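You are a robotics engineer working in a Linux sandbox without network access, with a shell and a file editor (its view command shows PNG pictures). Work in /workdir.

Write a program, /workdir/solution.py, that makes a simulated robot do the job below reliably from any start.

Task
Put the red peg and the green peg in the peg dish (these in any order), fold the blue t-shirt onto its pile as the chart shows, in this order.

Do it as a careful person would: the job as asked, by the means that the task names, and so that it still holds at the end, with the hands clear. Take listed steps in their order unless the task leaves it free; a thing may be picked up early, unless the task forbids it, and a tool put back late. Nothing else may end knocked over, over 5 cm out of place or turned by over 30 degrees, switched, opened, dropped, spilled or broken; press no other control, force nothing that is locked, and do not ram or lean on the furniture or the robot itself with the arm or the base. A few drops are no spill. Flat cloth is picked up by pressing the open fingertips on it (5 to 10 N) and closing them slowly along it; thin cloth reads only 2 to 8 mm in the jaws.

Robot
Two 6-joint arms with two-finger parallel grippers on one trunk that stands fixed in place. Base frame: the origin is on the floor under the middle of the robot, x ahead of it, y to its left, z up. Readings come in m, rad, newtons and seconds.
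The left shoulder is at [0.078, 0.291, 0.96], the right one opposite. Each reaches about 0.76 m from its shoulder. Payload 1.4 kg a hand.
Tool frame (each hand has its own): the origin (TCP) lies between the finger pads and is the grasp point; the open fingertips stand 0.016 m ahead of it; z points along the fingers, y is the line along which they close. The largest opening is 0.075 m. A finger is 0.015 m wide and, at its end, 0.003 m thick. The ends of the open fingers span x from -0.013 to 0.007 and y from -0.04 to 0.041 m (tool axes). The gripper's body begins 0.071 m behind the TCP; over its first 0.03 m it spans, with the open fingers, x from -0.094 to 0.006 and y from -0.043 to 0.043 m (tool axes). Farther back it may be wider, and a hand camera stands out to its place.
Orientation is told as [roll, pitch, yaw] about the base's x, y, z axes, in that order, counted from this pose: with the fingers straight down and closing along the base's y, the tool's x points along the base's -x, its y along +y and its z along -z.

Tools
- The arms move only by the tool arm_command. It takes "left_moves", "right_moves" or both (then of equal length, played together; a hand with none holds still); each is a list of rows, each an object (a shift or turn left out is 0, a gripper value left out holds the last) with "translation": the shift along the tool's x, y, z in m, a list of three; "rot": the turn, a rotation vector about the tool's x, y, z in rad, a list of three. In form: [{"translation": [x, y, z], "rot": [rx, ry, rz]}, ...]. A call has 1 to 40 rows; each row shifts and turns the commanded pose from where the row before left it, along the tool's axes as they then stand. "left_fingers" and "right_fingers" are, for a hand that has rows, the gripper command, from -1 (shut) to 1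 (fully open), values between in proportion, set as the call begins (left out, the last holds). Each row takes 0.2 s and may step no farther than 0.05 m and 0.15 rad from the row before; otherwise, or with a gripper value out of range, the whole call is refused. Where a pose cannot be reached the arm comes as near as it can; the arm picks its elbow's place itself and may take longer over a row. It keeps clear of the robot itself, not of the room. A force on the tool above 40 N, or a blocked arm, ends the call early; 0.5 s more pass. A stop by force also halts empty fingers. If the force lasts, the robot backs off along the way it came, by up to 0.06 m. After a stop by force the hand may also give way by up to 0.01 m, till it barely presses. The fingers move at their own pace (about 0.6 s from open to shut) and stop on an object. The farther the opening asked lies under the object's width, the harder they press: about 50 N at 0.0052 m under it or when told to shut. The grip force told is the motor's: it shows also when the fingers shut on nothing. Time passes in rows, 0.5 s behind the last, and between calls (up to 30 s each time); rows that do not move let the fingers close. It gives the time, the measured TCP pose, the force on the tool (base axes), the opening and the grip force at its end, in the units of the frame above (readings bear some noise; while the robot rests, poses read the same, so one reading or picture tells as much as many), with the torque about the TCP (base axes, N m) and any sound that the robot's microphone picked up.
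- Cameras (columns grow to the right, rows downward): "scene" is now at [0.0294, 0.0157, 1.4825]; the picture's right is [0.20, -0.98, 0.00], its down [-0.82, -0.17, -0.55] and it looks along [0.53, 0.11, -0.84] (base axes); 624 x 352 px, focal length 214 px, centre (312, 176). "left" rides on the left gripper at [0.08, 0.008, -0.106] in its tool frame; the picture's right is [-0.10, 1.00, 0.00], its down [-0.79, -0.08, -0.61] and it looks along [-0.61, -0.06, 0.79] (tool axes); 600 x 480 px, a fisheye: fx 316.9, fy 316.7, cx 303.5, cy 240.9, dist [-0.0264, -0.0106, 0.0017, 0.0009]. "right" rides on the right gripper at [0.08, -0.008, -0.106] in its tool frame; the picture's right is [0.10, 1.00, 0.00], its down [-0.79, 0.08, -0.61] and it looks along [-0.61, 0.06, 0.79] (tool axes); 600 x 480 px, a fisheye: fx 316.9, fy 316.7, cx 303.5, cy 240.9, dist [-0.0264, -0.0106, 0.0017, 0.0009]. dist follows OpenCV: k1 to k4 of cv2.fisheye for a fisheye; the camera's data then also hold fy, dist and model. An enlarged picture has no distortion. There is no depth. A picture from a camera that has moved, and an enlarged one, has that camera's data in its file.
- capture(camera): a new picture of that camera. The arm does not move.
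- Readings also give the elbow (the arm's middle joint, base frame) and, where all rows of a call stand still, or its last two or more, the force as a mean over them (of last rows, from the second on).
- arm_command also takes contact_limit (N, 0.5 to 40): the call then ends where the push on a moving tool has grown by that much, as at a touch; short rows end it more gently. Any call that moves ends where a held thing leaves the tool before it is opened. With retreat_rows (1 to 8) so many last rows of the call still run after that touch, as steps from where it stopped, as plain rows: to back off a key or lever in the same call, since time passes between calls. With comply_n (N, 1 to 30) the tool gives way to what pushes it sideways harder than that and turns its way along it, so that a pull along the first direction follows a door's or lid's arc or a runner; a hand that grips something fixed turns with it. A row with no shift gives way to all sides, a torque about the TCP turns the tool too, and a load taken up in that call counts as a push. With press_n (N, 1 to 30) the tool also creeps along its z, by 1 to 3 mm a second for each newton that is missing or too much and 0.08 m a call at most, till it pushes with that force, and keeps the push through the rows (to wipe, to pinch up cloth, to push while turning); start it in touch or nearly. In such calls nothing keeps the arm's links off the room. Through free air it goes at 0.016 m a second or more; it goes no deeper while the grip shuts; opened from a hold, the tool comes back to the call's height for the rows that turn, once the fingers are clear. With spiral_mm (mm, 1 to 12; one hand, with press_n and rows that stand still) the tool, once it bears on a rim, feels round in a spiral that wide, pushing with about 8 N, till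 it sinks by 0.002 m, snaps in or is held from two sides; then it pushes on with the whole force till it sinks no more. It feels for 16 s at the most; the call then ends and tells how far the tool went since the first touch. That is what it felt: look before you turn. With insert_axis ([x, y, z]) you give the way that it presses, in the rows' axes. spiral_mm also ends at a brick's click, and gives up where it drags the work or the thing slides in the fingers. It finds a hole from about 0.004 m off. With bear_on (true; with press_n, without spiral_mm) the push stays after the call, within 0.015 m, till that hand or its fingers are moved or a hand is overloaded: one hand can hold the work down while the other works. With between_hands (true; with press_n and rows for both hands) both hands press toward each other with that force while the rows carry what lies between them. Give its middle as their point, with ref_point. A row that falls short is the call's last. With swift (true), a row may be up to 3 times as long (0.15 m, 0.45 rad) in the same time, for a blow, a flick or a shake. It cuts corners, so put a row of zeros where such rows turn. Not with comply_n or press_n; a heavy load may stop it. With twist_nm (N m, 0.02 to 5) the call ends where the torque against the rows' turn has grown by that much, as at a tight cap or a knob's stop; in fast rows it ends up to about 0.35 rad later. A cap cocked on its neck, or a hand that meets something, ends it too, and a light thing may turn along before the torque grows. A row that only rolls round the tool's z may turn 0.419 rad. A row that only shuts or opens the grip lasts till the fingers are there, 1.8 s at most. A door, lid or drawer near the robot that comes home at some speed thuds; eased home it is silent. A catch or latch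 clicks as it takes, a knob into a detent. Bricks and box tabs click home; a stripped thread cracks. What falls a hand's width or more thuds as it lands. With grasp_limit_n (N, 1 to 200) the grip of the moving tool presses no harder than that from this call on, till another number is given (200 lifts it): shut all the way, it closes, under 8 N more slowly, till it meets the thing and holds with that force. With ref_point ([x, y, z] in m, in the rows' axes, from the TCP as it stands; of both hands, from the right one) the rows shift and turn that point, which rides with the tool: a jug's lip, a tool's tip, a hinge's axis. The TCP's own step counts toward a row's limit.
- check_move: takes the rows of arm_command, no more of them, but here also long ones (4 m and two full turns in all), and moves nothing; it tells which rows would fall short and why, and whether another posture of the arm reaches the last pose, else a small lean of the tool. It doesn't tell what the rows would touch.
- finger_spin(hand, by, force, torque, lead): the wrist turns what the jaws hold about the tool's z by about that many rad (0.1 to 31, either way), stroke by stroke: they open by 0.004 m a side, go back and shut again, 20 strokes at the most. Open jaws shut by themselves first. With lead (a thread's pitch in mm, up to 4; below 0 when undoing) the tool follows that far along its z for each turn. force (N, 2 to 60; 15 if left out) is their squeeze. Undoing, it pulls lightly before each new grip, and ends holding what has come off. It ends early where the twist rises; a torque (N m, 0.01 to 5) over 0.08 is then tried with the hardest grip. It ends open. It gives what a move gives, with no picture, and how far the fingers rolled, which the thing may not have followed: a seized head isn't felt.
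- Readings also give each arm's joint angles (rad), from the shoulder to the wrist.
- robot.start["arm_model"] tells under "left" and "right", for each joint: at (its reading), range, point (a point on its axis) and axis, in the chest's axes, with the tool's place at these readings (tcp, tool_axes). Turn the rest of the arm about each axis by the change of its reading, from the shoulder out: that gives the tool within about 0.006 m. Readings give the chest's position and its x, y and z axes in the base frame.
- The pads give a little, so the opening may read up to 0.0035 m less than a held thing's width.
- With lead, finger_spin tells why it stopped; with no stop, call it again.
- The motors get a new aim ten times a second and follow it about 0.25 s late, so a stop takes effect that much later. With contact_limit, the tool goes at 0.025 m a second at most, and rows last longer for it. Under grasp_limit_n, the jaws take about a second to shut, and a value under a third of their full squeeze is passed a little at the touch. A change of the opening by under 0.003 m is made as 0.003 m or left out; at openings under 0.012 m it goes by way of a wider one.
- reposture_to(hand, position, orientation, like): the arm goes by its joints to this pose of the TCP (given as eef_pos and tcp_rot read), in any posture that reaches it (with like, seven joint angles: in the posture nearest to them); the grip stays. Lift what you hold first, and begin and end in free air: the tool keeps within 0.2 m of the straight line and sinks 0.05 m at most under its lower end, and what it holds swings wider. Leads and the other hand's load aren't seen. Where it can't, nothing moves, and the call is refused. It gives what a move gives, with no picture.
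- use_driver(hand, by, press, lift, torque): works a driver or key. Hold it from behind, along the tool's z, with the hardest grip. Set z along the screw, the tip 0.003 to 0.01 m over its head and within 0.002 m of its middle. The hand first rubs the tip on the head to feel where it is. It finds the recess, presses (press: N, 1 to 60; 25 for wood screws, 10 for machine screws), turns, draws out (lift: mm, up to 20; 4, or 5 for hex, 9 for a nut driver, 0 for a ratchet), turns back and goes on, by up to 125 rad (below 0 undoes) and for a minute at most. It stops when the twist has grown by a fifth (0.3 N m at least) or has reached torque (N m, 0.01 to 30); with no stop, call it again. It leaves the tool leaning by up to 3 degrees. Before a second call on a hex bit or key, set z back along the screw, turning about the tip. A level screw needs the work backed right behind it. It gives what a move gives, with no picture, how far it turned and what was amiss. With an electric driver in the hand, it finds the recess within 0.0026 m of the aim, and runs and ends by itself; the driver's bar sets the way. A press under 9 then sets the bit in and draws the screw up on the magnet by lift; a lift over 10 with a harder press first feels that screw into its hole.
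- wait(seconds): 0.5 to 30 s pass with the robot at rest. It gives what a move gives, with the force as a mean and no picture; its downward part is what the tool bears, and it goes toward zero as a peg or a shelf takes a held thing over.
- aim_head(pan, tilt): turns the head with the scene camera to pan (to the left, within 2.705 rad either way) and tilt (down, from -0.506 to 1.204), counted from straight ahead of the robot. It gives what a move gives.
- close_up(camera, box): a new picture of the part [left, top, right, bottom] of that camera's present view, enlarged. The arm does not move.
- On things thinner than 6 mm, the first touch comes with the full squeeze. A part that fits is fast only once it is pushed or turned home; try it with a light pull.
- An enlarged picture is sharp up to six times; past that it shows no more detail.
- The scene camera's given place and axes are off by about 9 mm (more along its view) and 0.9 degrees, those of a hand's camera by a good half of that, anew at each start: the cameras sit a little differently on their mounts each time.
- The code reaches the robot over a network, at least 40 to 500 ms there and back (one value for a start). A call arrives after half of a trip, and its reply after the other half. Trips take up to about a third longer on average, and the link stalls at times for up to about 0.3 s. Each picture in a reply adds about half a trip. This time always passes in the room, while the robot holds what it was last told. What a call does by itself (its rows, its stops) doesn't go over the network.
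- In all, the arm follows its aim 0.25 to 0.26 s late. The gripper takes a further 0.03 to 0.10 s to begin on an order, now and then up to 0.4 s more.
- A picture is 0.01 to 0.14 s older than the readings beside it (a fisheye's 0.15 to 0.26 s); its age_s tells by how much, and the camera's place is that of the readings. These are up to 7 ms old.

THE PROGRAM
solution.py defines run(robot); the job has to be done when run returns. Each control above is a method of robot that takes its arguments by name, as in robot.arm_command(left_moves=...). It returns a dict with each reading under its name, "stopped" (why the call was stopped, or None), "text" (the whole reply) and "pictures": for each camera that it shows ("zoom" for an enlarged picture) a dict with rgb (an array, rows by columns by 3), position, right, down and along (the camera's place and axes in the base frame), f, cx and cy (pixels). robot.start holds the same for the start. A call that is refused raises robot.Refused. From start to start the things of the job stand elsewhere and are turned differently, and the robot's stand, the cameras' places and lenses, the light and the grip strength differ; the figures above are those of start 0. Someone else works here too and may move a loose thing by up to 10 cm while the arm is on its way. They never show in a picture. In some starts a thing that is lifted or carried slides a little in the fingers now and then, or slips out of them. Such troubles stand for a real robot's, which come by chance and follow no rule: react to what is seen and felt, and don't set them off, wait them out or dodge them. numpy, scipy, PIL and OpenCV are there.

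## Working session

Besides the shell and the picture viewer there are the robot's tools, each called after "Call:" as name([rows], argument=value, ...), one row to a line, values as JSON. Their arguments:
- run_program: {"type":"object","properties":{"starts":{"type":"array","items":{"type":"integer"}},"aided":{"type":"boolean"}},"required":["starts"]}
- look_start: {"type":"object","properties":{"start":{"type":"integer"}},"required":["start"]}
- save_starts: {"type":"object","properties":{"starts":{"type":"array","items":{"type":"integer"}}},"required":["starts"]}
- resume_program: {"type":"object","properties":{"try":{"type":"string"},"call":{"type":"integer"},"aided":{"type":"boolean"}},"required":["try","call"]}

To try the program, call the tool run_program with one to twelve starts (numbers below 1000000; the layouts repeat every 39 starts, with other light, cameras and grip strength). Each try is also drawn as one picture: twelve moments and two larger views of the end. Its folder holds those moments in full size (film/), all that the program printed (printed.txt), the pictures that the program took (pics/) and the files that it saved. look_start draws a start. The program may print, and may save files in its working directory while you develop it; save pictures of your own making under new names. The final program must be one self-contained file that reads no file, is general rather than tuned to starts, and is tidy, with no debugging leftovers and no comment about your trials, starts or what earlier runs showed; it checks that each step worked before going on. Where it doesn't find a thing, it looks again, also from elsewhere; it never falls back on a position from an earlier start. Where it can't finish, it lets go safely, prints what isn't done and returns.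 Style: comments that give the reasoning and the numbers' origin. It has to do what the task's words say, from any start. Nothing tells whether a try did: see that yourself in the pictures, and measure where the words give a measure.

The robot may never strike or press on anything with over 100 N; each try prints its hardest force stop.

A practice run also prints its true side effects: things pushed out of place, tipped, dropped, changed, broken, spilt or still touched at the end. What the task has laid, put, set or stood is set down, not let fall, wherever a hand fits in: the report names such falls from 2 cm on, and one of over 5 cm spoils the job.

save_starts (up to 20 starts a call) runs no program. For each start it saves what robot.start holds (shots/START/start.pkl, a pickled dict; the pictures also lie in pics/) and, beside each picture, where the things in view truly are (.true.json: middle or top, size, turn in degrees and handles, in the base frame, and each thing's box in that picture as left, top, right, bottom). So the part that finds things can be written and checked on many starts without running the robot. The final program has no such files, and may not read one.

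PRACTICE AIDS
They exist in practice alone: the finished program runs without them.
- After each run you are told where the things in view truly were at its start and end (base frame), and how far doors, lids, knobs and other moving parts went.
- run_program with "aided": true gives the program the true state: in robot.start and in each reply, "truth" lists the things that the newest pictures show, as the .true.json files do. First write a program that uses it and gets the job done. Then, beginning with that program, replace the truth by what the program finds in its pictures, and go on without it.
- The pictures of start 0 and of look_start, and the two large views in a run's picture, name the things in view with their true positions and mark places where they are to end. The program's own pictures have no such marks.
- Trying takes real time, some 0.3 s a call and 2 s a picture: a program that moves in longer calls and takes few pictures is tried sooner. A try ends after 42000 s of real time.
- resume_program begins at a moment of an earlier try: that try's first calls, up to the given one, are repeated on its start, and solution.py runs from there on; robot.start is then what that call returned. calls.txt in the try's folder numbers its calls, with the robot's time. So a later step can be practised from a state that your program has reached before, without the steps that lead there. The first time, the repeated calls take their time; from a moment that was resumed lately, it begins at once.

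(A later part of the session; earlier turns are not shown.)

View /workdir/view/a.png

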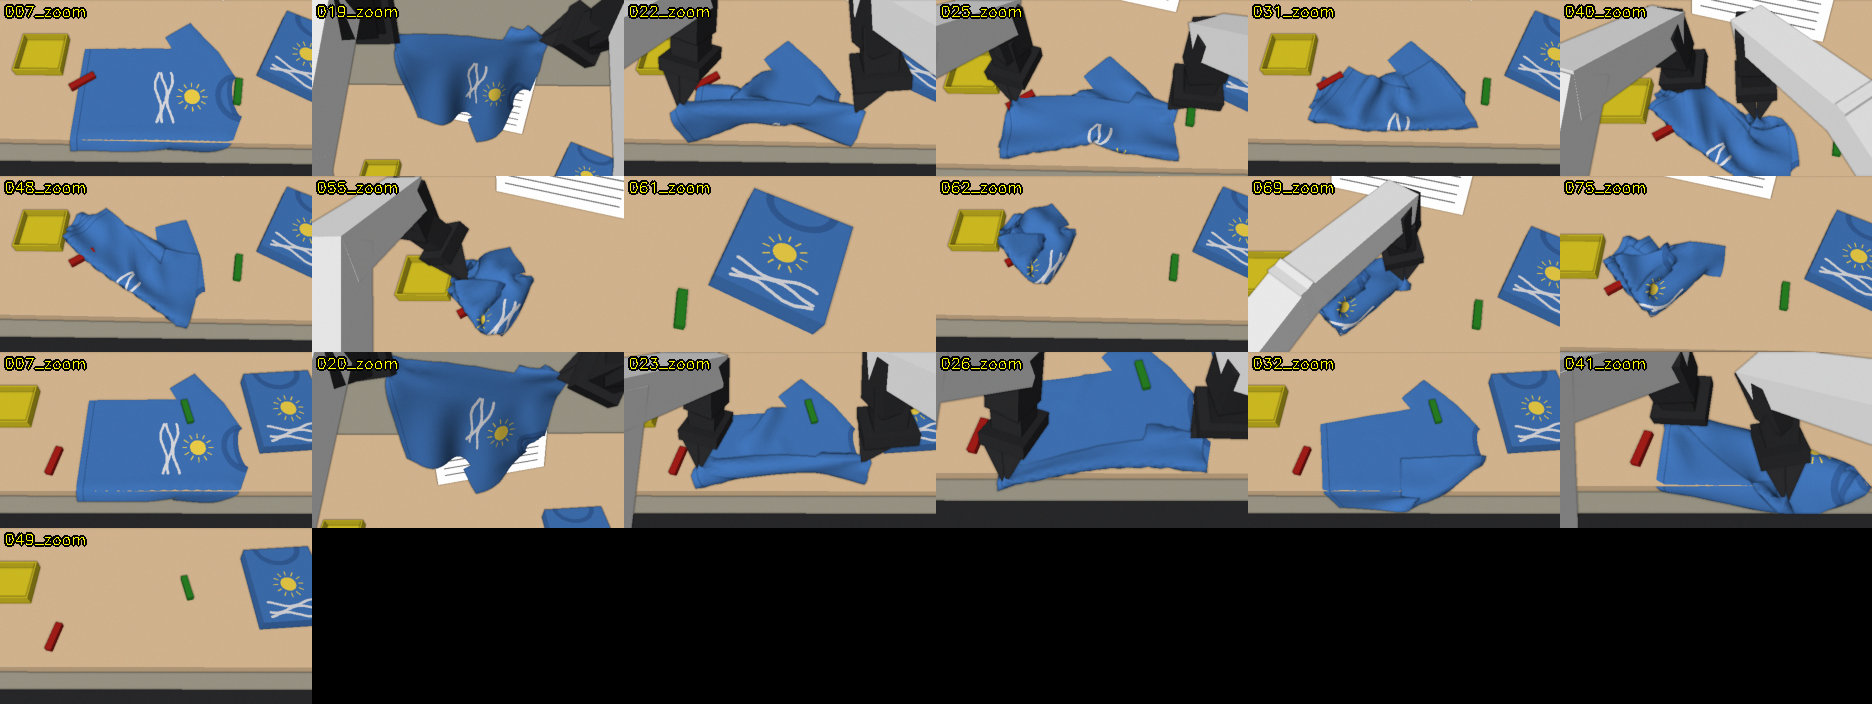

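```bash
cd /workdir && ls && wc -l p/*.py e.py tools/*.py sim/*.py && cat build.sh emu.sh && cat e.py
```

```text
build.sh
e.py
e1.py
emu.sh
p
pics
rep.sh
runs
shots
sim
solution.py
src
start0
tools
view
    49 p/a_head.py
    82 p/b_kin.py
   167 p/c_plan.py
   184 p/d_see.py
   179 p/e_arms.py
   135 p/f_pegs.py
   141 p/g_cloth.py
   343 p/h_fold.py
    10 e.py
    32 tools/coll.py
    46 tools/dev.py
    26 tools/fake.py
    17 tools/held.py
     8 tools/load.py
    20 tools/mklay.py
    16 tools/prog.py
    17 tools/sheet.py
    22 tools/stiff.py
    97 sim/cloth.py
    55 sim/draw.py
   168 sim/emu.py
   185 sim/jit.py
    69 sim/lab.py
     8 sim/mkheap.py
    15 sim/t1.py
    15 sim/t2.py
    13 sim/t3.py
    17 sim/t4.py
    12 sim/t5.py
    11 sim/t6.py
    11 sim/t7.py
    13 sim/t8.py
  2183 total
#!/bin/bash
# development build: parts + dev aids + experiment
cd /workdir; cat p/[a-y]_*.py tools/dev.py ${1:-e.py} > solution.py
#!/bin/bash
# two at a time
cd /workdir; export OMP_NUM_THREADS=1 OPENBLAS_NUM_THREADS=1; cp solution.py /tmp/sol_$$.py; export SOL=/tmp/sol_$$.py
printf '%s\n' "$@" | xargs -P2 -n1 python sim/emu.py 2>&1
ROUNDS, GO_ON, PEEK, CAP = 1, True, True, 120
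HEM_INSET, HEM_CLOSING, LOOP, NEAR_LOOP, FLAP_LEAN = 0.015, 0.0, (0.015, 0.035), (0.015, 0.025), 0.0
NECK_INSET, NECK_OPENING, NECK_END, NECK_LEAN = 0.02, 0.04, 0.03, 0.6
SIDE_INSET, SIDE_SHORT, SIDE_OPENING, TOW_HIGH = 0.02, 0.01, 0.04, 0.04
KNOWN = RIGHT
def main(robot):
    body = resumed(robot); table = Table(body)
    if "EMU" in globals():
        st = Stage(table); EMU.cl.place(st.at(-0.02), bearing(SIDE[KNOWN] * st.along), False); EMU.cl.settle(0.2)
    fold_shirt(body, table); note('ALL DONE')
```

```bash
cd /workdir && cat p/a_head.py p/b_kin.py p/c_plan.py
```

```text
"""Put two pegs in their dish, then fold a crumpled t-shirt onto its pile."""
import contextlib
import itertools

import cv2
import numpy as np
from scipy import ndimage
from scipy.spatial.transform import Rotation

TABLE = 0.74                       # height of the table top, m
UP = np.array([0.0, 0.0, 1.0])
HANDS = ('left', 'right')
LEFT, RIGHT = 0, 1


class Trouble(Exception):
    """A step that could not be done."""


def length(v):
    return np.sqrt(np.einsum('...i,...i', v, v))


def unit(v):
    return v / (length(v)[..., None] + 1e-12)


def heading(angle):
    return np.stack([np.cos(angle), np.sin(angle)], -1)


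def bearing(v):
    return np.arctan2(v[..., 1], v[..., 0])


def across(v):
    """The level vector v turned a quarter to the left."""
    return np.stack([-v[..., 1], v[..., 0]], -1)


def wrap(angle, period=2 * np.pi):
    return (angle + period / 2) % period - period / 2


def at_height(xy, z):
    xy = np.asarray(xy)[..., :2]
    return np.concatenate([xy, np.broadcast_to(z, xy.shape[:-1])[..., None]], -1)


# ---------------------------------------------------------------- kinematics
# The lengths and ranges are those of robot.start["arm_model"], in closed form: a waist,
# three parallel pitch joints, a sideways lean and a roll whose axis misses the TCP.
SIDE = np.array([1.0, -1.0])
WAIST = np.array([[0.06, 0.3, 0.96], [0.06, -0.3, 0.96]])
SHOULDER, UPPER_ARM, FOREARM, WRIST, ELBOW_ZERO = 0.02, 0.264, 0.2523, 0.0739, 0.2401
WRIST_TO_TCP = np.array([0.044, 0.0, 0.1664])
# The ranges less 0.06 rad for corrections; the elbow also stays 0.3 rad short of straight.
JOINT_MIN = np.array([-2.52, -1.47, ELBOW_ZERO + 0.3, -1.47, 0.1, -2.0])
JOINT_MAX = np.array([2.95, 2.0, 2.99, 1.47, 3.04, 2.0])
STIFFNESS = np.array([80.0, 80.0, 80.0, 10.0, 10.0, 10.0])    # N m/rad, torque over lag
DOWN = np.diag([-1.0, 1.0, -1.0])                              # tool axes at roll = pitch = yaw = 0
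TIP = 0.016                                                    # fingertips ahead of the TCP
FULL_OPENING = 0.075
# Balls (x, y, z, radius in tool axes) that cover fingers, body, wrist and hand camera.
TOOL_BALLS = np.array(
    [[0, 0, 0, 0.014], [-0.008, 0, -0.025, 0.025], [-0.025, 0, -0.05, 0.035]]
    + [[x, y, -0.085, 0.022] for x in (-0.078, -0.044, -0.01) for y in (-0.028, 0.028)]
    + [[-0.044, 0, -0.125, 0.034], [-0.044, 0, -0.166, 0.038],
       [0.08, 0, -0.106, 0.018], [0.035, 0, -0.12, 0.018]])
FOREARM_BALLS = np.linspace(0, 1, 5)[:, None]
RADII = np.r_[TOOL_BALLS[:, 3], np.full(len(FOREARM_BALLS), 0.04)]


def forward(hand, q):
    """TCP, tool axes and ball centres for joint angles; hand may be an array of hands."""
    side = SIDE[hand][..., None]
    waist, shoulder, elbow, pitch, lean, roll = np.moveaxis(q, -1, 0)[..., None]
    out = at_height(heading(-(side * waist)[..., 0]), 0.0)

    def link(angle):
        return np.sin(angle) * out + np.cos(angle) * UP

    pitch, lean, roll = shoulder + elbow + pitch, side * (lean - np.pi / 2), -side * roll
    first = WAIST[hand] + SHOULDER * out + UPPER_ARM * link(shoulder)
    forearm = FOREARM * link(shoulder + elbow - ELBOW_ZERO)
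    ahead, aside, back = link(pitch), at_height(across(out), 0.0), link(pitch + np.pi / 2)
    z = np.cos(lean) * ahead + np.sin(lean) * aside
    y = np.cos(lean) * aside - np.sin(lean) * ahead
    axes = np.stack([np.cos(roll) * back + np.sin(roll) * y,
                     np.cos(roll) * y - np.sin(roll) * back, z], -1)
    tcp = first + forearm + WRIST * ahead + axes @ WRIST_TO_TCP
    balls = np.concatenate([tcp[..., None, :] + TOOL_BALLS[:, :3] @ np.swapaxes(axes, -1, -2),
                            first[..., None, :] + FOREARM_BALLS * forearm[..., None, :]], -2)
    return tcp, axes, balls


def inverse(hand, tcp, axes):
    """Joint angles for tool poses; a pose beyond reach gives a straight elbow."""
    side, wrist = SIDE[hand], tcp - axes @ WRIST_TO_TCP - WAIST[hand]
    azimuth, x, z = bearing(wrist), axes[..., 0], axes[..., 2]
    out = at_height(heading(azimuth), 0.0)
    pitch = wrap(np.arctan2(np.sum(z * out, -1), z[..., 2]) - 2.0) + 2.0
    lean = np.arcsin(np.clip(np.sum(z * np.cross(UP, out), -1), -1, 1))
    back = np.cos(pitch)[..., None] * out - np.sin(pitch)[..., None] * UP
    roll = np.arctan2(np.sum(x * np.cross(z, back), -1), np.sum(x * back, -1))
    far = length(wrist[..., :2]) - SHOULDER - WRIST * np.sin(pitch)
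    high = wrist[..., 2] - WRIST * np.cos(pitch)
    bend = np.arccos(np.clip((far ** 2 + high ** 2 - UPPER_ARM ** 2 - FOREARM ** 2)
                             / (2 * UPPER_ARM * FOREARM), -1, 1))
    shoulder = np.arctan2(far, high) - np.arctan2(FOREARM * np.sin(bend),
                                                  UPPER_ARM + FOREARM * np.cos(bend))
    elbow = bend + ELBOW_ZERO
    return np.stack([-side * azimuth, shoulder, elbow, pitch - shoulder - elbow,
                     np.pi / 2 + side * lean, -side * roll], -1)


def tool_axes(yaw, tilt):
    """Fingers down, closing across the direction yaw, their tips tilted toward it."""
    yaw, tilt = np.broadcast_arrays(yaw, tilt)
    toward = at_height(heading(yaw), 0.0)
    y = np.cross(UP, toward)
    z = np.sin(tilt)[..., None] * toward - np.cos(tilt)[..., None] * UP
    return np.stack([np.cross(y, z), y, z], -1)


def pressing(hand, q, force):
    """The joint command that makes the soft arm at q push straight down with that force."""
    probes = forward(hand, q + 1e-4 * np.vstack([np.zeros(6), np.eye(6)]))[0][:, 2]
    return q - force * (probes[1:] - probes[0]) / 1e-4 / STIFFNESS


# ---------------------------------------------------------------- maps and motion planning
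CELL = 0.002                                     # side of a map cell, m
MAP_ORIGIN, MAP_SHAPE = np.array([-0.1, -0.9]), (550, 900)     # rows along x, columns along y
MAP_POINTS = MAP_ORIGIN + CELL * np.stack(np.indices(MAP_SHAPE), -1)
# The trunk's shoulder plate, with the 0.017 m that the robot itself keeps from it.
PLATE = np.array([[-0.3, -0.427, 0.853], [0.174, 0.427, 0.912]])
MARGIN = 0.012                                   # covers the arms' lag and reading errors
ARM_GAP = 0.05                                   # the robot refuses to bring its arms nearer than this
BOTH = np.array([LEFT, RIGHT])


def sample(field, xy):
    cells = np.moveaxis((np.asarray(xy)[..., :2] - MAP_ORIGIN) / CELL, -1, 0)
    flat = ndimage.map_coordinates(field, cells.reshape(2, -1), float, order=1, mode='nearest')
    return flat.reshape(cells.shape[1:])


def distance_to(mask):
    """Distance of each map cell from a region, below zero inside it."""
    outside, inside = (cv2.distanceTransform(m.astype(np.uint8), cv2.DIST_L2, 5)
                       for m in (mask == 0, mask != 0))
    return np.clip((outside - inside) * CELL, -1, 1)


def box_distance(excess):
    return length(np.maximum(excess, 0)) + np.minimum(excess.max(-1), 0)


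class Room:
    """What the arms keep clear of: table, trunk, and named blocks that stand on the table."""

    def __init__(self):
        self.blocks = {}

    def put(self, name, mask, top):
        self.blocks[name] = (distance_to(mask), top)

    def clearance(self, balls):
        """Free space round each ball; the two finger balls may touch the table."""
        free = box_distance(np.abs(balls - PLATE.mean(0)) - np.ptp(PLATE, axis=0) / 2)
        free[..., 2:] = np.minimum(free[..., 2:], balls[..., 2:, 2] - TABLE)
        for field, top in self.blocks.values():
            excess = np.stack([sample(field, balls), balls[..., 2] - top], -1)
            free = np.minimum(free, box_distance(excess))
        return free - RADII


def arm_gaps(a, b):
    """Free space between each ball of one arm and each of the other."""
    square = (np.sum(a * a, -1)[..., :, None] + np.sum(b * b, -1)[..., None, :]
              - 2 * a @ np.swapaxes(b, -1, -2))
    return np.sqrt(np.maximum(square, 0)) - RADII[:, None] - RADII - ARM_GAP


def refine(room, path, fixed, points, axes, pull, twist):
    """Bend a joint path (steps, hands, joints) toward wanted TCPs and axes (Gauss-Newton).

    pull and twist weigh the points and axes; what is marked fixed stays. The weights put
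    joint ranges and clearance first, then the points, the axes and smoothness. Returns the
    path and its worst fault in metres: a point missed, or a ball far inside the margin.
    """
    steps = len(path)
    loose = np.repeat(~fixed.ravel(), 6)
    change = np.diff(np.eye(steps), axis=0)
    smooth = np.kron(0.03 ** 2 * change.T @ change, np.diag([1, 1, 1, 0.4, 0.4, 0.3] * 2))
    probes = 1e-4 * np.vstack([np.zeros(12), np.eye(12)]).reshape(13, 1, 2, 6)

    def errors(q):
        tcp, now, balls = forward(BOTH, q)
        gaps = arm_gaps(balls[..., 0, :, :], balls[..., 1, :, :])
        free = np.minimum(room.clearance(balls), np.stack([gaps.min(-1), gaps.min(-2)], -2))
        turn = (now - axes) * twist[..., None, None]
        return np.concatenate([pull[..., None] * (tcp - points), 2 * np.minimum(free - MARGIN, 0),
                               turn[..., 1], turn[..., 2],
                               2 * (q - np.clip(q, JOINT_MIN, JOINT_MAX))], -1)

    def cost(q):
        return np.sum(errors(q) ** 2) + q.ravel() @ smooth @ q.ravel()

    worst, damping = cost(path), 1e-3
    for _ in range(30):
        error = errors(path + probes).reshape(13, steps, -1)
        slope = np.moveaxis(error[1:] - error[0], 0, 1) / 1e-4
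        normal = smooth.copy()
        for k, block in enumerate(slope @ np.swapaxes(slope, 1, 2)):
            normal[12 * k:12 * k + 12, 12 * k:12 * k + 12] += block
        descent = -(slope @ error[0][..., None]).ravel() - smooth @ path.ravel()
        normal, before = normal[np.ix_(loose, loose)], worst
        for _ in range(7):
            trial = path.copy()
            trial.reshape(-1)[loose] += np.linalg.solve(normal + damping * np.eye(len(normal)),
                                                        descent[loose])
            if (value := cost(trial)) < worst:
                path, worst, damping = trial, value, damping / 4
                break
            damping = damping * 6 + 1e-5
        if before - worst < 0.003 * before:
            break
    path = np.where(fixed[..., None], path, np.clip(path, JOINT_MIN - 0.02, JOINT_MAX + 0.02))
    error = errors(path)
    fault = np.maximum(length(error[..., :3]) * (pull >= 1),
                       -error[..., 3:3 + len(RADII)].min(-1) / 2)
    return path, np.max(fault * ~fixed)


def plan_transit(room, start, goals, height=TABLE + 0.13):
    """A path to joint goals {hand: q} that climbs steeply and crosses above the heap."""
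    end = np.array([goals.get(hand, start[hand]) for hand in BOTH])
    share = 0.5 - 0.5 * np.cos(np.linspace(0, np.pi, 14))
    path = start + share[:, None, None] * (end - start)
    points, axes, _ = forward(BOTH, path)
    ramps = [points[k, :, 2] + 3 * length((points - points[k])[..., :2]) for k in (0, -1)]
    points[..., 2] = np.maximum(points[..., 2], np.minimum(height, np.minimum(*ramps)))
    fixed = np.tile([hand not in goals for hand in BOTH], (len(path), 1))
    fixed[[0, -1]] = True
    weights = np.ones(fixed.shape)
    return refine(room, path, fixed, points, axes, 0.2 * weights, 0.01 * weights)


def plan_carry(room, start, tracks, turns=None, twist=0.012):
    """A path on which TCPs follow {hand: points} and keep their axes, or take on {hand: axes}."""
    steps = 1 + len(next(iter(tracks.values())))
    path = np.tile(start, (steps, 1, 1))
    points, axes, _ = forward(BOTH, path)
    fixed = np.ones((steps, 2), bool)
    for hand, track in tracks.items():
        points[1:, hand], fixed[1:, hand] = track, False
    for hand, end in (turns or {}).items():
        if end.ndim == 2:
            turn = Rotation.from_matrix(end @ axes[0, hand].T).as_rotvec()
            end = Rotation.from_rotvec(np.linspace(0 * turn, turn, steps)[1:]).as_matrix() @ axes[0, hand]
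        axes[1:, hand] = end
    weights = np.ones(fixed.shape)
    return refine(room, path, fixed, points, axes, weights, twist * weights)


def grips(room, hand, point, closing, slack, max_tilt, spin=0.0):
    """Poses with both fingertips level at a point, best first: their costs and joints.

    closing is the wanted direction of the jaws' travel, and slack how far it may be off;
    spin is how far the last joint will have to turn afterwards.
    """
    off, flip, tilt = (a.ravel() for a in np.meshgrid(
        np.linspace(-1, 1, 15), (-0.5 * np.pi, 0.5 * np.pi), np.linspace(-1, 1, 13) * max_tilt))
    axes = tool_axes(closing + off * slack + flip, tilt)
    tcp = point - TIP * axes[..., 2] + 0.007 * np.abs(np.sin(tilt))[:, None] * UP
    q = inverse(hand, np.stack([tcp, tcp + 0.04 * UP]), axes)
    spare = np.minimum(q - JOINT_MIN, JOINT_MAX - q).min((0, 2))
    free = room.clearance(forward(hand, q[0])[2]).min(-1)
    roll = np.maximum(np.abs(q[0, :, 5]), np.abs(q[0, :, 5] + spin))
    cost = (0.5 * off ** 2 + 4 * tilt ** 2 + 0.05 * roll ** 2 + 3 * np.maximum(roll - JOINT_MAX[5], 0)
            + 2 * np.maximum(0.15 - spare, 0) + 30 * np.maximum(2 * MARGIN - free, 0))
    order = [k for k in np.argsort(cost) if spare[k] > 0 and free[k] > MARGIN / 2]
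    return cost[order], q[0, order]


def best_pair(left, right):
    """The cheapest two grips, one of each hand, that keep the arms apart: cost and joints."""
    if not (len(left[0]) and len(right[0])):
        return np.inf, None
    (cost_l, q_l), (cost_r, q_r) = ([a[::len(a) // 50 + 1] for a in g] for g in (left, right))
    gap = arm_gaps(forward(LEFT, q_l)[2][:, None], forward(RIGHT, q_r)[2]).min((-1, -2))
    cost = np.where(gap > 0, cost_l[:, None] + cost_r + 20 * np.maximum(0.03 - gap, 0), np.inf)
    i, j = np.unravel_index(np.argmin(cost), cost.shape)
    return cost[i, j], {LEFT: q_l[i], RIGHT: q_r[j]}
```

```bash
cd /workdir && cat p/d_see.py
```

```text
# ---------------------------------------------------------------- seeing
class View:
    """One picture: its geometry, and the colour classes of its pixels."""

    def __init__(self, picture):
        self.rgb = np.asarray(picture['rgb'])
        self.position = np.array(picture['position'], float)
        self.axes = np.array([picture[k] for k in ('right', 'down', 'along')], float)
        self.focal = np.array([picture['f'], picture.get('fy', picture['f'])])
        self.centre = np.array([picture['cx'], picture['cy']])
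        self.fisheye = picture['dist'] if picture.get('model') == 'fisheye' else None
        # Logarithms of colour ratios do not change with shade; the 6 calms dark pixels.
        red, green, blue = np.moveaxis(
            np.log(cv2.GaussianBlur(self.rgb.astype(np.float32), (0, 0), 0.7) + 6), -1, 0)
        r, b = red - green, blue - green
        self.warmth, self.light = r - b, np.maximum(np.maximum(red, green), blue)
        self.vivid = np.abs(r)
        # Wood reads r = 0 to 0.2 and b = -0.1 to -0.4; each limit is about half way to a thing.
        lit = self.light > np.log(30)
        self.red = lit & (r + 0.5 * b > 0.25) & (r > 0.35)
        self.green = lit & (r < -0.12) & (b < -0.2) & (r + b < -0.5)
        self.yellow = lit & (b < -0.9) & (np.abs(r - 0.1) < 0.3)
        self.blue = lit & (b - r > 0.42) & (b > 0.08)

    def _radius(self, angle):
        if self.fisheye is None:
            return np.tan(np.minimum(angle, 1.5))
        return angle * np.polyval(np.r_[self.fisheye[::-1], 1], angle ** 2)

    def pixels(self, points):
        local = (points - self.position) @ self.axes.T
        off_axis = length(local[..., :2]) + 1e-9
        scale = self._radius(np.arctan2(off_axis, local[..., 2])) / off_axis
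        return self.centre + self.focal * local[..., :2] * scale[..., None]

    def rays(self, pixels):
        offset = (np.asarray(pixels, float) - self.centre) / self.focal
        table = np.linspace(0, 1.4, 400)
        angle = np.interp(length(offset), self._radius(table), table)
        return at_height(unit(offset) * np.sin(angle)[..., None], np.cos(angle)) @ self.axes

    def cast(self, pixels, z):
        """Where the pixels' rays meet the level z."""
        rays = self.rays(pixels)
        return (self.position + rays * (z - self.position[2]) / np.minimum(rays[..., 2:], -0.02))[..., :2]

    def on_level(self, z, *images, points=MAP_POINTS):
        """Pixel images laid out as maps, as if all they show lay at the level z."""
        where = np.clip(self.pixels(at_height(points, z)), -9, 9999).astype(np.float32)
        maps = [cv2.remap(image.astype(np.float32), where, None, cv2.INTER_LINEAR) for image in images]
        return [m > 0.5 if image.dtype == bool else m for m, image in zip(maps, images)]


def disc(radius):
    return cv2.getStructuringElement(cv2.MORPH_ELLIPSE, (2 * round(radius / CELL) + 1,) * 2)


def grown(mask, by):
    """A map region grown by some metres, or shrunk if they are below zero."""
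    return (cv2.dilate if by > 0 else cv2.erode)(mask.astype(np.uint8), disc(abs(by))) > 0


def area(mask):
    return np.count_nonzero(mask) * CELL ** 2


def parts(mask, least):
    """The connected parts of a map region that cover at least some square metres, largest first."""
    _, labels, facts, _ = cv2.connectedComponentsWithStats(mask.astype(np.uint8))
    sizes = facts[1:, cv2.CC_STAT_AREA] * CELL ** 2
    return [labels == k + 1 for k in np.argsort(-sizes) if sizes[k] >= least]


def outline(mask):
    """The outer border of a region's largest part, anticlockwise, in metres."""
    borders = cv2.findContours(mask.astype(np.uint8), cv2.RETR_EXTERNAL, cv2.CHAIN_APPROX_NONE)[0]
    return MAP_ORIGIN + CELL * max(borders, key=cv2.contourArea)[:, 0, ::-1]


def polygon(corners):
    cells = np.round(16 * (np.asarray(corners) - MAP_ORIGIN) / CELL).astype(np.int32)
    return cv2.fillPoly(np.zeros(MAP_SHAPE, np.uint8), [cells[:, ::-1]], 1, shift=4) > 0


def hull(mask):
    return polygon(cv2.convexHull(MAP_POINTS[mask].astype(np.float32))[:, 0])


def rectangle(mask):
    """Middle, size (short, long) and direction of the long side of the least box round a region."""
    middle, size, degrees = cv2.minAreaRect(MAP_POINTS[mask].astype(np.float32))
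    return np.array(middle), np.sort(size), np.radians(degrees + 90 * (size[0] < size[1]))


def box_of(mask, up):
    """Middle, direction, width and length of a boxy region that lies within 0.35 rad of a direction.

    The outermost 2 % at each side do not count, so that a small tip does not move the box.
    """
    ups = heading(bearing(up) + np.linspace(-0.35, 0.35, 71))
    axes = np.stack([across(ups), ups], 1)
    low, high = np.percentile(axes @ MAP_POINTS[mask].T, [2, 98], axis=-1)
    best = np.argmin(ndimage.uniform_filter1d(np.prod(high - low, -1), 7))
    return (low + high)[best] / 2 @ axes[best], ups[best], *(high - low)[best] / 0.96


def straight_side(mask, outward, allowed=None):
    """A point on the longest straight piece of a region's border that faces about outward,
    that piece's own normal, and its length."""
    border = outline(mask)
    normals = -across(unit(np.roll(border, -5, 0) - np.roll(border, 5, 0)))
    border = border[(normals @ outward > 0.85) & (True if allowed is None else sample(allowed, border) > 0)]
    if len(border) < 10:
        return MAP_POINTS[mask].mean(0), outward, 0.0
    reach = heading(bearing(outward) + np.linspace(-0.3, 0.3, 41)) @ border.T
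    on_line = (np.abs(reach[:, ::3, None] - reach[:, None]) < 0.004).reshape(-1, len(border))
    points = border[on_line[np.argmax(on_line.sum(1))]]
    normal = np.linalg.eigh(np.cov(points.T))[1][:, 0]
    normal *= np.sign(normal @ outward)
    return points.mean(0) + CELL / 2 * normal, normal, len(points) * CELL


def cloth_map(view, z=TABLE):
    """Map of the blue cloth, with its print: all that is less warm than wood between blue."""
    blue, warmth, light = view.on_level(z, view.blue, view.warmth, view.light)
    blue = grown(grown(blue, -0.002), 0.002)
    closed = grown(grown(blue, 0.016), -0.016)
    ring = grown(closed, 0.03) & ~closed & (light > np.log(90))
    if not ring.any():
        return blue
    pale = (warmth < np.median(warmth[ring]) - 0.2) & (light > np.log(90))
    return ndimage.binary_fill_holes(blue | closed & pale)


def find_front(view, things):
    """Map of how far each cell lies behind the table's front edge.

    The edge is the longest straight step from dim to bright that has all things behind it.
    If none shows, the table reaches under the trunk.
    """
    light = cv2.GaussianBlur(view.on_level(TABLE, view.light)[0], (0, 0), 2)
    seen = ~grown((light < np.log(85)) | things, 0.014) & (length(MAP_POINTS - [0.3, 0]) < 0.65)
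    slope = np.stack(np.gradient(light), -1)
    seen &= length(slope) > 0.008
    points, slope, held = MAP_POINTS[seen], unit(slope[seen]), MAP_POINTS[things][::20]
    best = (0.3 * 0.004 / CELL ** 2, heading(0.0), 0.1)      # an edge shows for 0.3 m at least
    for inward in heading(np.radians(np.arange(-70, 70, 0.5))):
        along = slope @ inward
        votes, steps = np.histogram(points @ inward, 200, (-0.2, 0.6),
                                    weights=np.sign(along) * (np.abs(along) > 0.95))
        votes = np.convolve(votes, [0.25, 0.5, 0.25], 'same') * (steps[1:] < np.min(held @ inward) + 0.02)
        if votes.max() > best[0]:
            best = (votes.max(), inward, steps[np.argmax(votes) + 1])
    return MAP_POINTS @ best[1] - best[2]


def find_chart(view, things, depth):
    """Map of the chart, which stands on the table and is less warm in colour than the wood."""
    warmth, light = (cv2.medianBlur(m, 5) for m in view.on_level(TABLE, view.warmth, view.light))
    ring = grown(things, 0.05) & ~grown(things, 0.025) & (depth > 0.02) & (light > np.log(90))
    pale = ((warmth < np.median(warmth[ring]) - 0.12) & (light > np.median(light[ring]) - 0.3)
            & (np.abs(depth - 0.47) < 0.27) & ~grown(things, 0.01) & (length(MAP_POINTS) < 1.0))
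    writing = np.abs(cv2.Laplacian(light, cv2.CV_32F))
    found = parts(grown(grown(pale, 0.008), -0.028), 0.004)
    if not found:
        return np.zeros(MAP_SHAPE, bool)
    return hull(grown(max(found, key=lambda part: writing[part].sum()), 0.022))


def find_cloths(view):
    """Maps of the broad blue things within reach, from left to right."""
    blue = cloth_map(view) & (length(MAP_POINTS - [0.1, 0]) < 0.85)
    cores = parts(grown(blue, -0.024), 0.0005)
    found = [grown(core, 0.04) & blue for core in cores if length(MAP_POINTS[core].mean(0)) < 0.85]
    return sorted(found, key=lambda part: -MAP_POINTS[part][:, 1].mean())


def find_dish(view):
    """Map of the yellow dish at the height of its rim, or None."""
    yellow = grown(grown(view.on_level(TABLE + 0.025, view.yellow)[0], 0.006), -0.006)
    found = parts(yellow & (length(MAP_POINTS) < 1.0), 0.006)
    return hull(found[0]) if found else None
```

```bash
cd /workdir && cat p/e_arms.py p/g_cloth.py
```

```text
# ---------------------------------------------------------------- the robot
# Each joint trails its command by LAG_BIAS +- LAG_FRICTION (rad), by the way it last turned.
LAG_BIAS = np.array([0.0, 0.003, -0.005, 0.004, -0.001, 0.0])
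LAG_FRICTION = np.array([0.004, 0.012, 0.011, 0.008, 0.006, 0.006])
PARK = np.array([inverse(hand, np.array([0.16, 0.47 * SIDE[hand], 1.04]),
                         tool_axes(1.05 * SIDE[hand], 0.2)) for hand in BOTH])


class Body:
    """Arms and cameras: plays joint paths as rows, and takes pictures."""

    def __init__(self, robot):
        self.robot, self.reading, self.room = robot, robot.start, Room()
        self.aim = self.joints()              # what the arms were last told
        self.mounts = ([], [])                # measured errors of the hand cameras' places
        self.offsets = ([np.zeros(2)], [np.zeros(2)])   # where a hand found things, less where the head did
        self.pinched = [DOWN, DOWN]           # tool axes in which the held cloth lies untwisted
        for hand in BOTH:
            self._correct_mount(hand, View(robot.start['pictures'][HANDS[hand]]))

    def pose(self, hand):
        turn = Rotation.from_euler('xyz', self.reading[HANDS[hand] + '_tcp_rot'])
        return np.array(self.reading[HANDS[hand] + '_eef_pos']), turn.as_matrix() @ DOWN

    def joints(self):
        return np.array([inverse(hand, *self.pose(hand)) for hand in BOTH])

    def tip(self, hand):
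        tcp, axes = self.pose(hand)
        return tcp + TIP * axes[:, 2]

    def opening(self, hand):
        return self.reading[HANDS[hand] + '_gripper_width']

    def force(self, hand):
        return np.array(self.reading[HANDS[hand] + '_contact_force'])

    def _send(self, path, hands, opening, **options):
        call = {}
        for hand in hands:
            tcp, axes, _ = forward(hand, np.vstack([self.aim[hand], path[:, hand]]))
            back = np.swapaxes(axes[:-1], 1, 2)
            shifts = (back @ np.diff(tcp, axis=0)[..., None])[..., 0]
            turns = Rotation.from_matrix(back @ axes[1:]).as_rotvec()
            call[HANDS[hand] + '_moves'] = [{'translation': shift, 'rot': turn} for shift, turn
                                            in zip(shifts.tolist(), turns.tolist())]
            if opening is not None:
                call[HANDS[hand] + '_fingers'] = float(2 * opening / FULL_OPENING - 1)
        self.reading = self.robot.arm_command(**call, **options)
        # After a stop the robot counts on from where the arms are.
        done = not self.reading['stopped']
        self.aim[hands] = (path[-1] if done else self.joints())[hands]
        for hand in [hand for hand in hands if f'{HANDS[hand]} hand out of reach' in self.reading['text']]:
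            self._settle(hand)
            done = False
        return done

    def _settle(self, hand):
        """Make the present pose the commanded one, which is unknown after rows that fell short."""
        self.aim[hand], name = self.joints()[hand], HANDS[hand]
        with contextlib.suppress(self.robot.Refused):
            self.reading = self.robot.reposture_to(hand=name, position=self.reading[name + '_eef_pos'],
                                                   orientation=self.reading[name + '_tcp_rot'])

    def play(self, path, hands, speed=0.24, opening=None, **options):
        """Follow a joint path from where the arms are, at one speed or one for each of its legs.

        False if a stop ended it.
        """
        hands, path = list(hands), np.array(path)
        path[1:] += LAG_BIAS + LAG_FRICTION * np.tanh(np.diff(path, axis=0) / 0.008)
        path[0] = self.aim
        knots = np.arange(len(path))
        fine = np.linspace(0, knots[-1], 8 * knots[-1] + 1)

        def along(where):
            return np.apply_along_axis(lambda q: np.interp(where, knots, q), 0, path)

        tcp, axes, _ = forward(np.array(hands), along(fine)[:, hands])
        # A row lasts 0.2 s, and may shift 0.05 m and turn 0.15 rad, or three times that if swift.
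        swift = np.max(speed) > 0.245
        shift = length(np.diff(tcp, axis=0)) / (0.2 * np.repeat(speed * np.ones(knots[-1]), 8)[:, None])
        turn = length(np.diff(axes, axis=0).reshape(len(fine) - 1, -1, 9)) / np.sqrt(2)
        rows = np.r_[0, np.cumsum(np.maximum(shift, turn / (0.3 if swift else 0.14)).max(1) + 1e-6)]
        path = along(np.interp(np.linspace(0, rows[-1], int(rows[-1]) + 2)[1:], rows, fine))
        if swift:
            options['swift'] = True
        return all(self._send(path[k:k + 40], hands, opening, **options)
                   for k in range(0, len(path), 40))

    def fingers(self, hands, opening, **options):
        """Open or shut the jaws. Rows that creep by a hair take less time than one that stands still."""
        self._send(self.aim + 0.0004 * np.array([1, -1, 0])[:, None, None], list(hands), opening, **options)

    def lead(self, tracks, twist=0.1, turns=None, **options):
        """Lead the TCPs through {hand: points}; twist tells how firmly they keep their axes."""
        path, fault = plan_carry(self.room, self.joints(), tracks, turns, twist)
        note('lead fault', fault)  #dev
        return self.play(path, tracks, **options)

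    def press(self, targets, force, opening=None):
        """Bring the TCPs down to {hand: point} and push on what is there with about that force.

        The soft arm is commanded past the point; where the surface proves to be lower than
        reckoned, the force falls short and the push is renewed from where the hand has got to.
        """
        tracks = {hand: point + np.outer([0.025, 0.012, 0], UP) for hand, point in targets.items()}
        path, fault = plan_carry(self.room, self.joints(), tracks, twist=0.1)
        note('press fault', fault)  #dev
        hands, speed = list(targets), [0.2, 0.1, 0.04, 0.05]        # a faster touch is a knock
        for _ in range(3):
            pushed = [pressing(hand, path[-1, hand], force) for hand in BOTH]
            self.play([*path, pushed], hands, speed, opening)
            hands = [hand for hand in hands if not 0.75 * force < self.force(hand)[2] < force + 6]
            if not hands:
                break
            path, speed = self.joints()[None], 0.05

    def transit(self, goals, speed=0.45, **options):
        """Go to joint goals {hand: q} through free air."""
        path, fault = plan_transit(self.room, self.joints(), goals)
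        note('transit fault', fault)  #dev
        if fault > 2 * MARGIN:
            raise Trouble('no free way for the arms')
        return self.play(path, goals, speed, **options)

    def park(self, hands=BOTH, **options):
        """Take the hands out of the scene camera's view."""
        away = {hand: PARK[hand] for hand in hands if np.abs(self.aim[hand] - PARK[hand]).max() > 0.1}
        if away:
            self.transit(away, **options)

    def scene(self, region=None):
        """A picture from the head, enlarged to some points on the table if they are given."""
        if region is None:
            self.wide = View(self.robot.capture(camera='scene')['pictures']['scene'])
            return self.wide
        pixels, size = self.wide.pixels(at_height(region, TABLE)), self.wide.rgb.shape[1::-1]
        box = np.clip([pixels.min(0), pixels.max(0)], 0, size).astype(int)
        return View(self.robot.close_up(camera='scene', box=box.ravel().tolist())['pictures']['zoom'])

    def hand_view(self, hand):
        """A picture from a hand, in which places compare well with that hand's readings."""
        picture = self.robot.capture(camera=HANDS[hand])['pictures'][HANDS[hand]]
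        return self._correct_mount(hand, View(picture))

    def _correct_mount(self, hand, view):
        """Shift the camera so that it sees the two fingertips where they are."""
        tcp, axes = self.pose(hand)
        dark = (view.light < np.log(75)) & ~view.blue
        labels = cv2.connectedComponents(cv2.medianBlur(dark.astype(np.uint8), 5))[1]
        column, row = view.pixels(tcp - 0.08 * axes[:, 2]).astype(int)
        gripper = dark & (labels == np.bincount(labels[row - 30:row, column - 40:column + 40].ravel(),
                                                dark[row - 30:row, column - 40:column + 40].ravel()).argmax())
        view.hidden = cv2.dilate((gripper | (view.light < np.log(16))).astype(np.uint8), np.ones((9, 9))) > 0
        half = self.opening(hand) / 2 + 0.0015
        tips = tcp + np.array([[0.005, -half, TIP], [0.005, half, TIP]]) @ axes.T
        expected, seen = view.pixels(tips), []
        for column, row in expected.astype(int):
            rows, columns = np.nonzero(gripper[row - 45:row + 40, column - 35:column + 35])
            if len(rows) and 0 < rows.min() and np.count_nonzero(rows < rows.min() + 8) < 90:
                seen.append([column - 35 + columns[rows < rows.min() + 3].mean(), row - 45 + rows.min()])
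        if half > 0.018 and len(seen) == 2 and length(np.diff(seen - expected, axis=0)[0]) < 16:
            rays = view.rays(seen)
            off_ray = np.eye(3) - rays[:, :, None] * rays[:, None, :]
            self.mounts[hand].append(axes.T @ np.linalg.solve(
                off_ray.sum(0) + 0.02 * np.eye(3), np.einsum('kij,kj', off_ray, tips - view.position)))
            note('mount', hand, self.mounts[hand][-1] * 1000)  #dev
        if self.mounts[hand]:
            view.position += axes @ np.median(self.mounts[hand], 0)
        return view


def shifted(hand, q, by):
    """The joints for the pose of q moved by a vector."""
    tcp, axes, _ = forward(hand, q)
    return inverse(hand, tcp + by, axes)


# ---------------------------------------------------------------- handling cloth
PINCH_OPENING, PINCH_FORCE = 0.04, 6.0    # the ridge between the jaws is half the opening high
PINCH_TILT = 0.45                         # fingers that lean more slide over the cloth
HOVER = 0.07                              # fingertips pass over any fold at this height
LONGEST = 0.52                            # the shirt's diagonal: it hangs no lower than this


class Slip(Trouble):
    """The cloth was not caught, or has left the fingers."""


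def within(cloth, tip, least=0.022):
    """The point nearest to a tip of the cloth at which both fingertips are on it."""
    inner = MAP_POINTS[grown(cloth, -0.014)]
    gaps = length(inner - tip)
    return inner[np.argmin(np.where(gaps > least, gaps, 1))]


def farthest(cloth, direction):
    """The tip of the cloth that reaches out the most in a direction."""
    border = outline(grown(grown(cloth, -0.006), 0.006))
    reach = border @ direction
    return border[reach > reach.max() - 0.004].mean(0)


def seen_shift(view, cloth, point, guess):
    """How far the cloth round a point lies, in a hand's view, from where a map has it."""
    near = CELL * np.stack(np.mgrid[-32:33, -32:33], -1)
    around = point + guess + CELL * np.stack(np.mgrid[-50:51, -50:51], -1)
    shape = sample(cloth.astype(float), point + near)
    weight = np.exp(-(length(near) / 0.045) ** 2)
    blue = sample(cloth_map(view, TABLE + 0.003).astype(float), around)
    known = view.on_level(TABLE, ~view.hidden, points=around)[0]
    misfit = sum(cv2.matchTemplate(a.astype(np.float32), b.astype(np.float32), cv2.TM_CCORR)
                 for a, b in ((known * blue, weight * (1 - shape)), (known * (1 - blue), weight * shape)))
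    shifts = CELL * np.stack(np.mgrid[-18:19, -18:19], -1)
    misfit = misfit / weight.sum() + 20 * length(shifts) ** 2       # along a straight edge, stay
    note('shift', guess + shifts.reshape(-1, 2)[np.argmin(misfit)], 'misfit', misfit.min())  #dev
    return guess + shifts.reshape(-1, 2)[np.argmin(misfit)]


def pinch(body, cloth, picks, opening=PINCH_OPENING, level=TABLE, spin=0.0):
    """Pinch the cloth at {hand: (point, direction of the jaws' travel, slack of that)}.

    Returns the points of the map that the hands have truly come to.
    """
    guess = [np.median(offsets, 0) for offsets in body.offsets]
    options = {hand: grips(body.room, hand, at_height(point + guess[hand], level), closing, slack, PINCH_TILT, spin)
               for hand, (point, closing, slack) in picks.items()}
    for hand in set(BOTH) - set(picks):
        options[hand] = (np.zeros(1), body.joints()[hand][None])
    poses = best_pair(options[LEFT], options[RIGHT])[1]
    if poses is None:
        raise Slip('the cloth is out of reach')
    body.transit({hand: shifted(hand, poses[hand], HOVER * UP) for hand in picks}, opening=opening)
    targets = {}
    for hand, (point, _, _) in picks.items():
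        body.offsets[hand].append(seen_shift(body.hand_view(hand), cloth, point, guess[hand]))
        tcp, body.pinched[hand], _ = forward(hand, poses[hand])
        targets[hand] = tcp + at_height(body.offsets[hand][-1] - guess[hand], 0.0)
        note('pinch', hand, point, 'closing', np.degrees(bearing(body.pinched[hand][:, 1])), 'tilt', np.arccos(-body.pinched[hand][2, 2]))  #dev
    body.press(targets, PINCH_FORCE)
    body.fingers(picks, 0.0)
    peek(body, picks)  #dev
    check_hold(body, picks)
    return {hand: body.tip(hand)[:2] - body.offsets[hand][-1] for hand in picks}


def check_hold(body, hands):
    """Shut jaws read nothing, and one fold of the shirt 0.002 m."""
    if min(body.opening(hand) for hand in hands) < 0.001:
        raise Slip('the cloth is not in the fingers')


def carry(body, tracks, turns=None, speed=0.35, twist=0.012):
    """Lead the held cloth through {hand: points}; the hands tilt as the height requires."""
    steps = len(next(iter(tracks.values())))
    fine = np.linspace(0, steps, 4 * steps + 1)[1:]
    for hand, track in tracks.items():
        knots = np.vstack([body.pose(hand)[0], track])
        tracks[hand] = np.stack([np.interp(fine, np.arange(steps + 1), a) for a in knots.T], -1)
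    body.lead(tracks, twist, turns or {hand: body.pinched[hand] for hand in tracks}, speed=speed)
    check_hold(body, tracks)


def let_go(body, hands, opening=PINCH_OPENING):
    """Open the fingers and draw them out of the ridge."""
    body.fingers(hands, opening)
    body.lead({hand: [body.pose(hand)[0] + 0.05 * UP] for hand in hands})
    peek(body, hands)  #dev


def put_down(body, spots, level=TABLE, opening=PINCH_OPENING):
    """Set the fingertips down at {hand: point} and open them there, which spreads the ridges again."""
    targets = {}
    for hand, spot in spots.items():
        axes = body.pose(hand)[1]
        targets[hand] = at_height(spot, level + 0.004 + 0.007 * abs(axes[2, 0])) - TIP * axes[:, 2]
    body.press(targets, 3.0)
    look(body, 'down'); peek(body, spots)  #dev
    let_go(body, spots, opening)


def turned(axes, angle):
    return Rotation.from_rotvec(angle * UP).as_matrix() @ axes


def hanging_length(body, table, top):
    """How far the cloth hangs down from a point, as the head sees it."""
    view = body.scene()
    drops = np.arange(0.2, top[2] - TABLE + 0.03, 0.005)
    pixels = view.pixels(top - drops[:, None, None] * UP + np.outer(np.linspace(-0.08, 0.08, 33), view.axes[0]))
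    columns, rows = np.moveaxis(np.clip(pixels, 0, np.array(view.blue.shape[::-1]) - 1).astype(int), -1, 0)
    behind = sample(grown(table.pile, 0.02).astype(float), view.cast(pixels, TABLE)) > 0
    hung = drops[np.any(view.blue[rows, columns] & ~behind, 1)].max(initial=0.2)
    note('hung', hung)  #dev
    return hung


def holding(middle, along, spread, height):
    """Places of the two hands, some way apart along a level line that runs to the left."""
    return {hand: at_height(middle + SIDE[hand] * spread / 2 * along, height) for hand in BOTH}


def hang_out(body, middle, along, height, widest):
    """Lift the shirt by both hands and part them till it is taut. Returns how far apart they are."""
    starts = np.array([body.pose(hand)[0] for hand in BOTH])
    spread = length(starts[LEFT] - starts[RIGHT])
    turn = wrap(bearing(along) - bearing(starts[LEFT] - starts[RIGHT]))
    body.pinched = [turned(axes, turn) for axes in body.pinched]
    goals, lifted = holding(middle, along, spread, height), max(starts[:, 2].max(), TABLE + 0.18)
    carry(body, {hand: [at_height(starts[hand], lifted), goals[hand]] for hand in BOTH}, speed=0.4)
    # Taut cloth holds the soft arms back by nearly half of a step.
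    while (spread := length(body.pose(LEFT)[0] - body.pose(RIGHT)[0])) < widest - 0.01:
        step = min(0.04, widest - spread)
        carry(body, {hand: [goal] for hand, goal in holding(middle, along, spread + step, height).items()})
        gain = length(body.pose(LEFT)[0] - body.pose(RIGHT)[0]) - spread
        note('spread', spread, 'gain', gain, 'of', step)  #dev
        if gain < step - 0.013:
            return spread + gain - 0.015
    return spread
```

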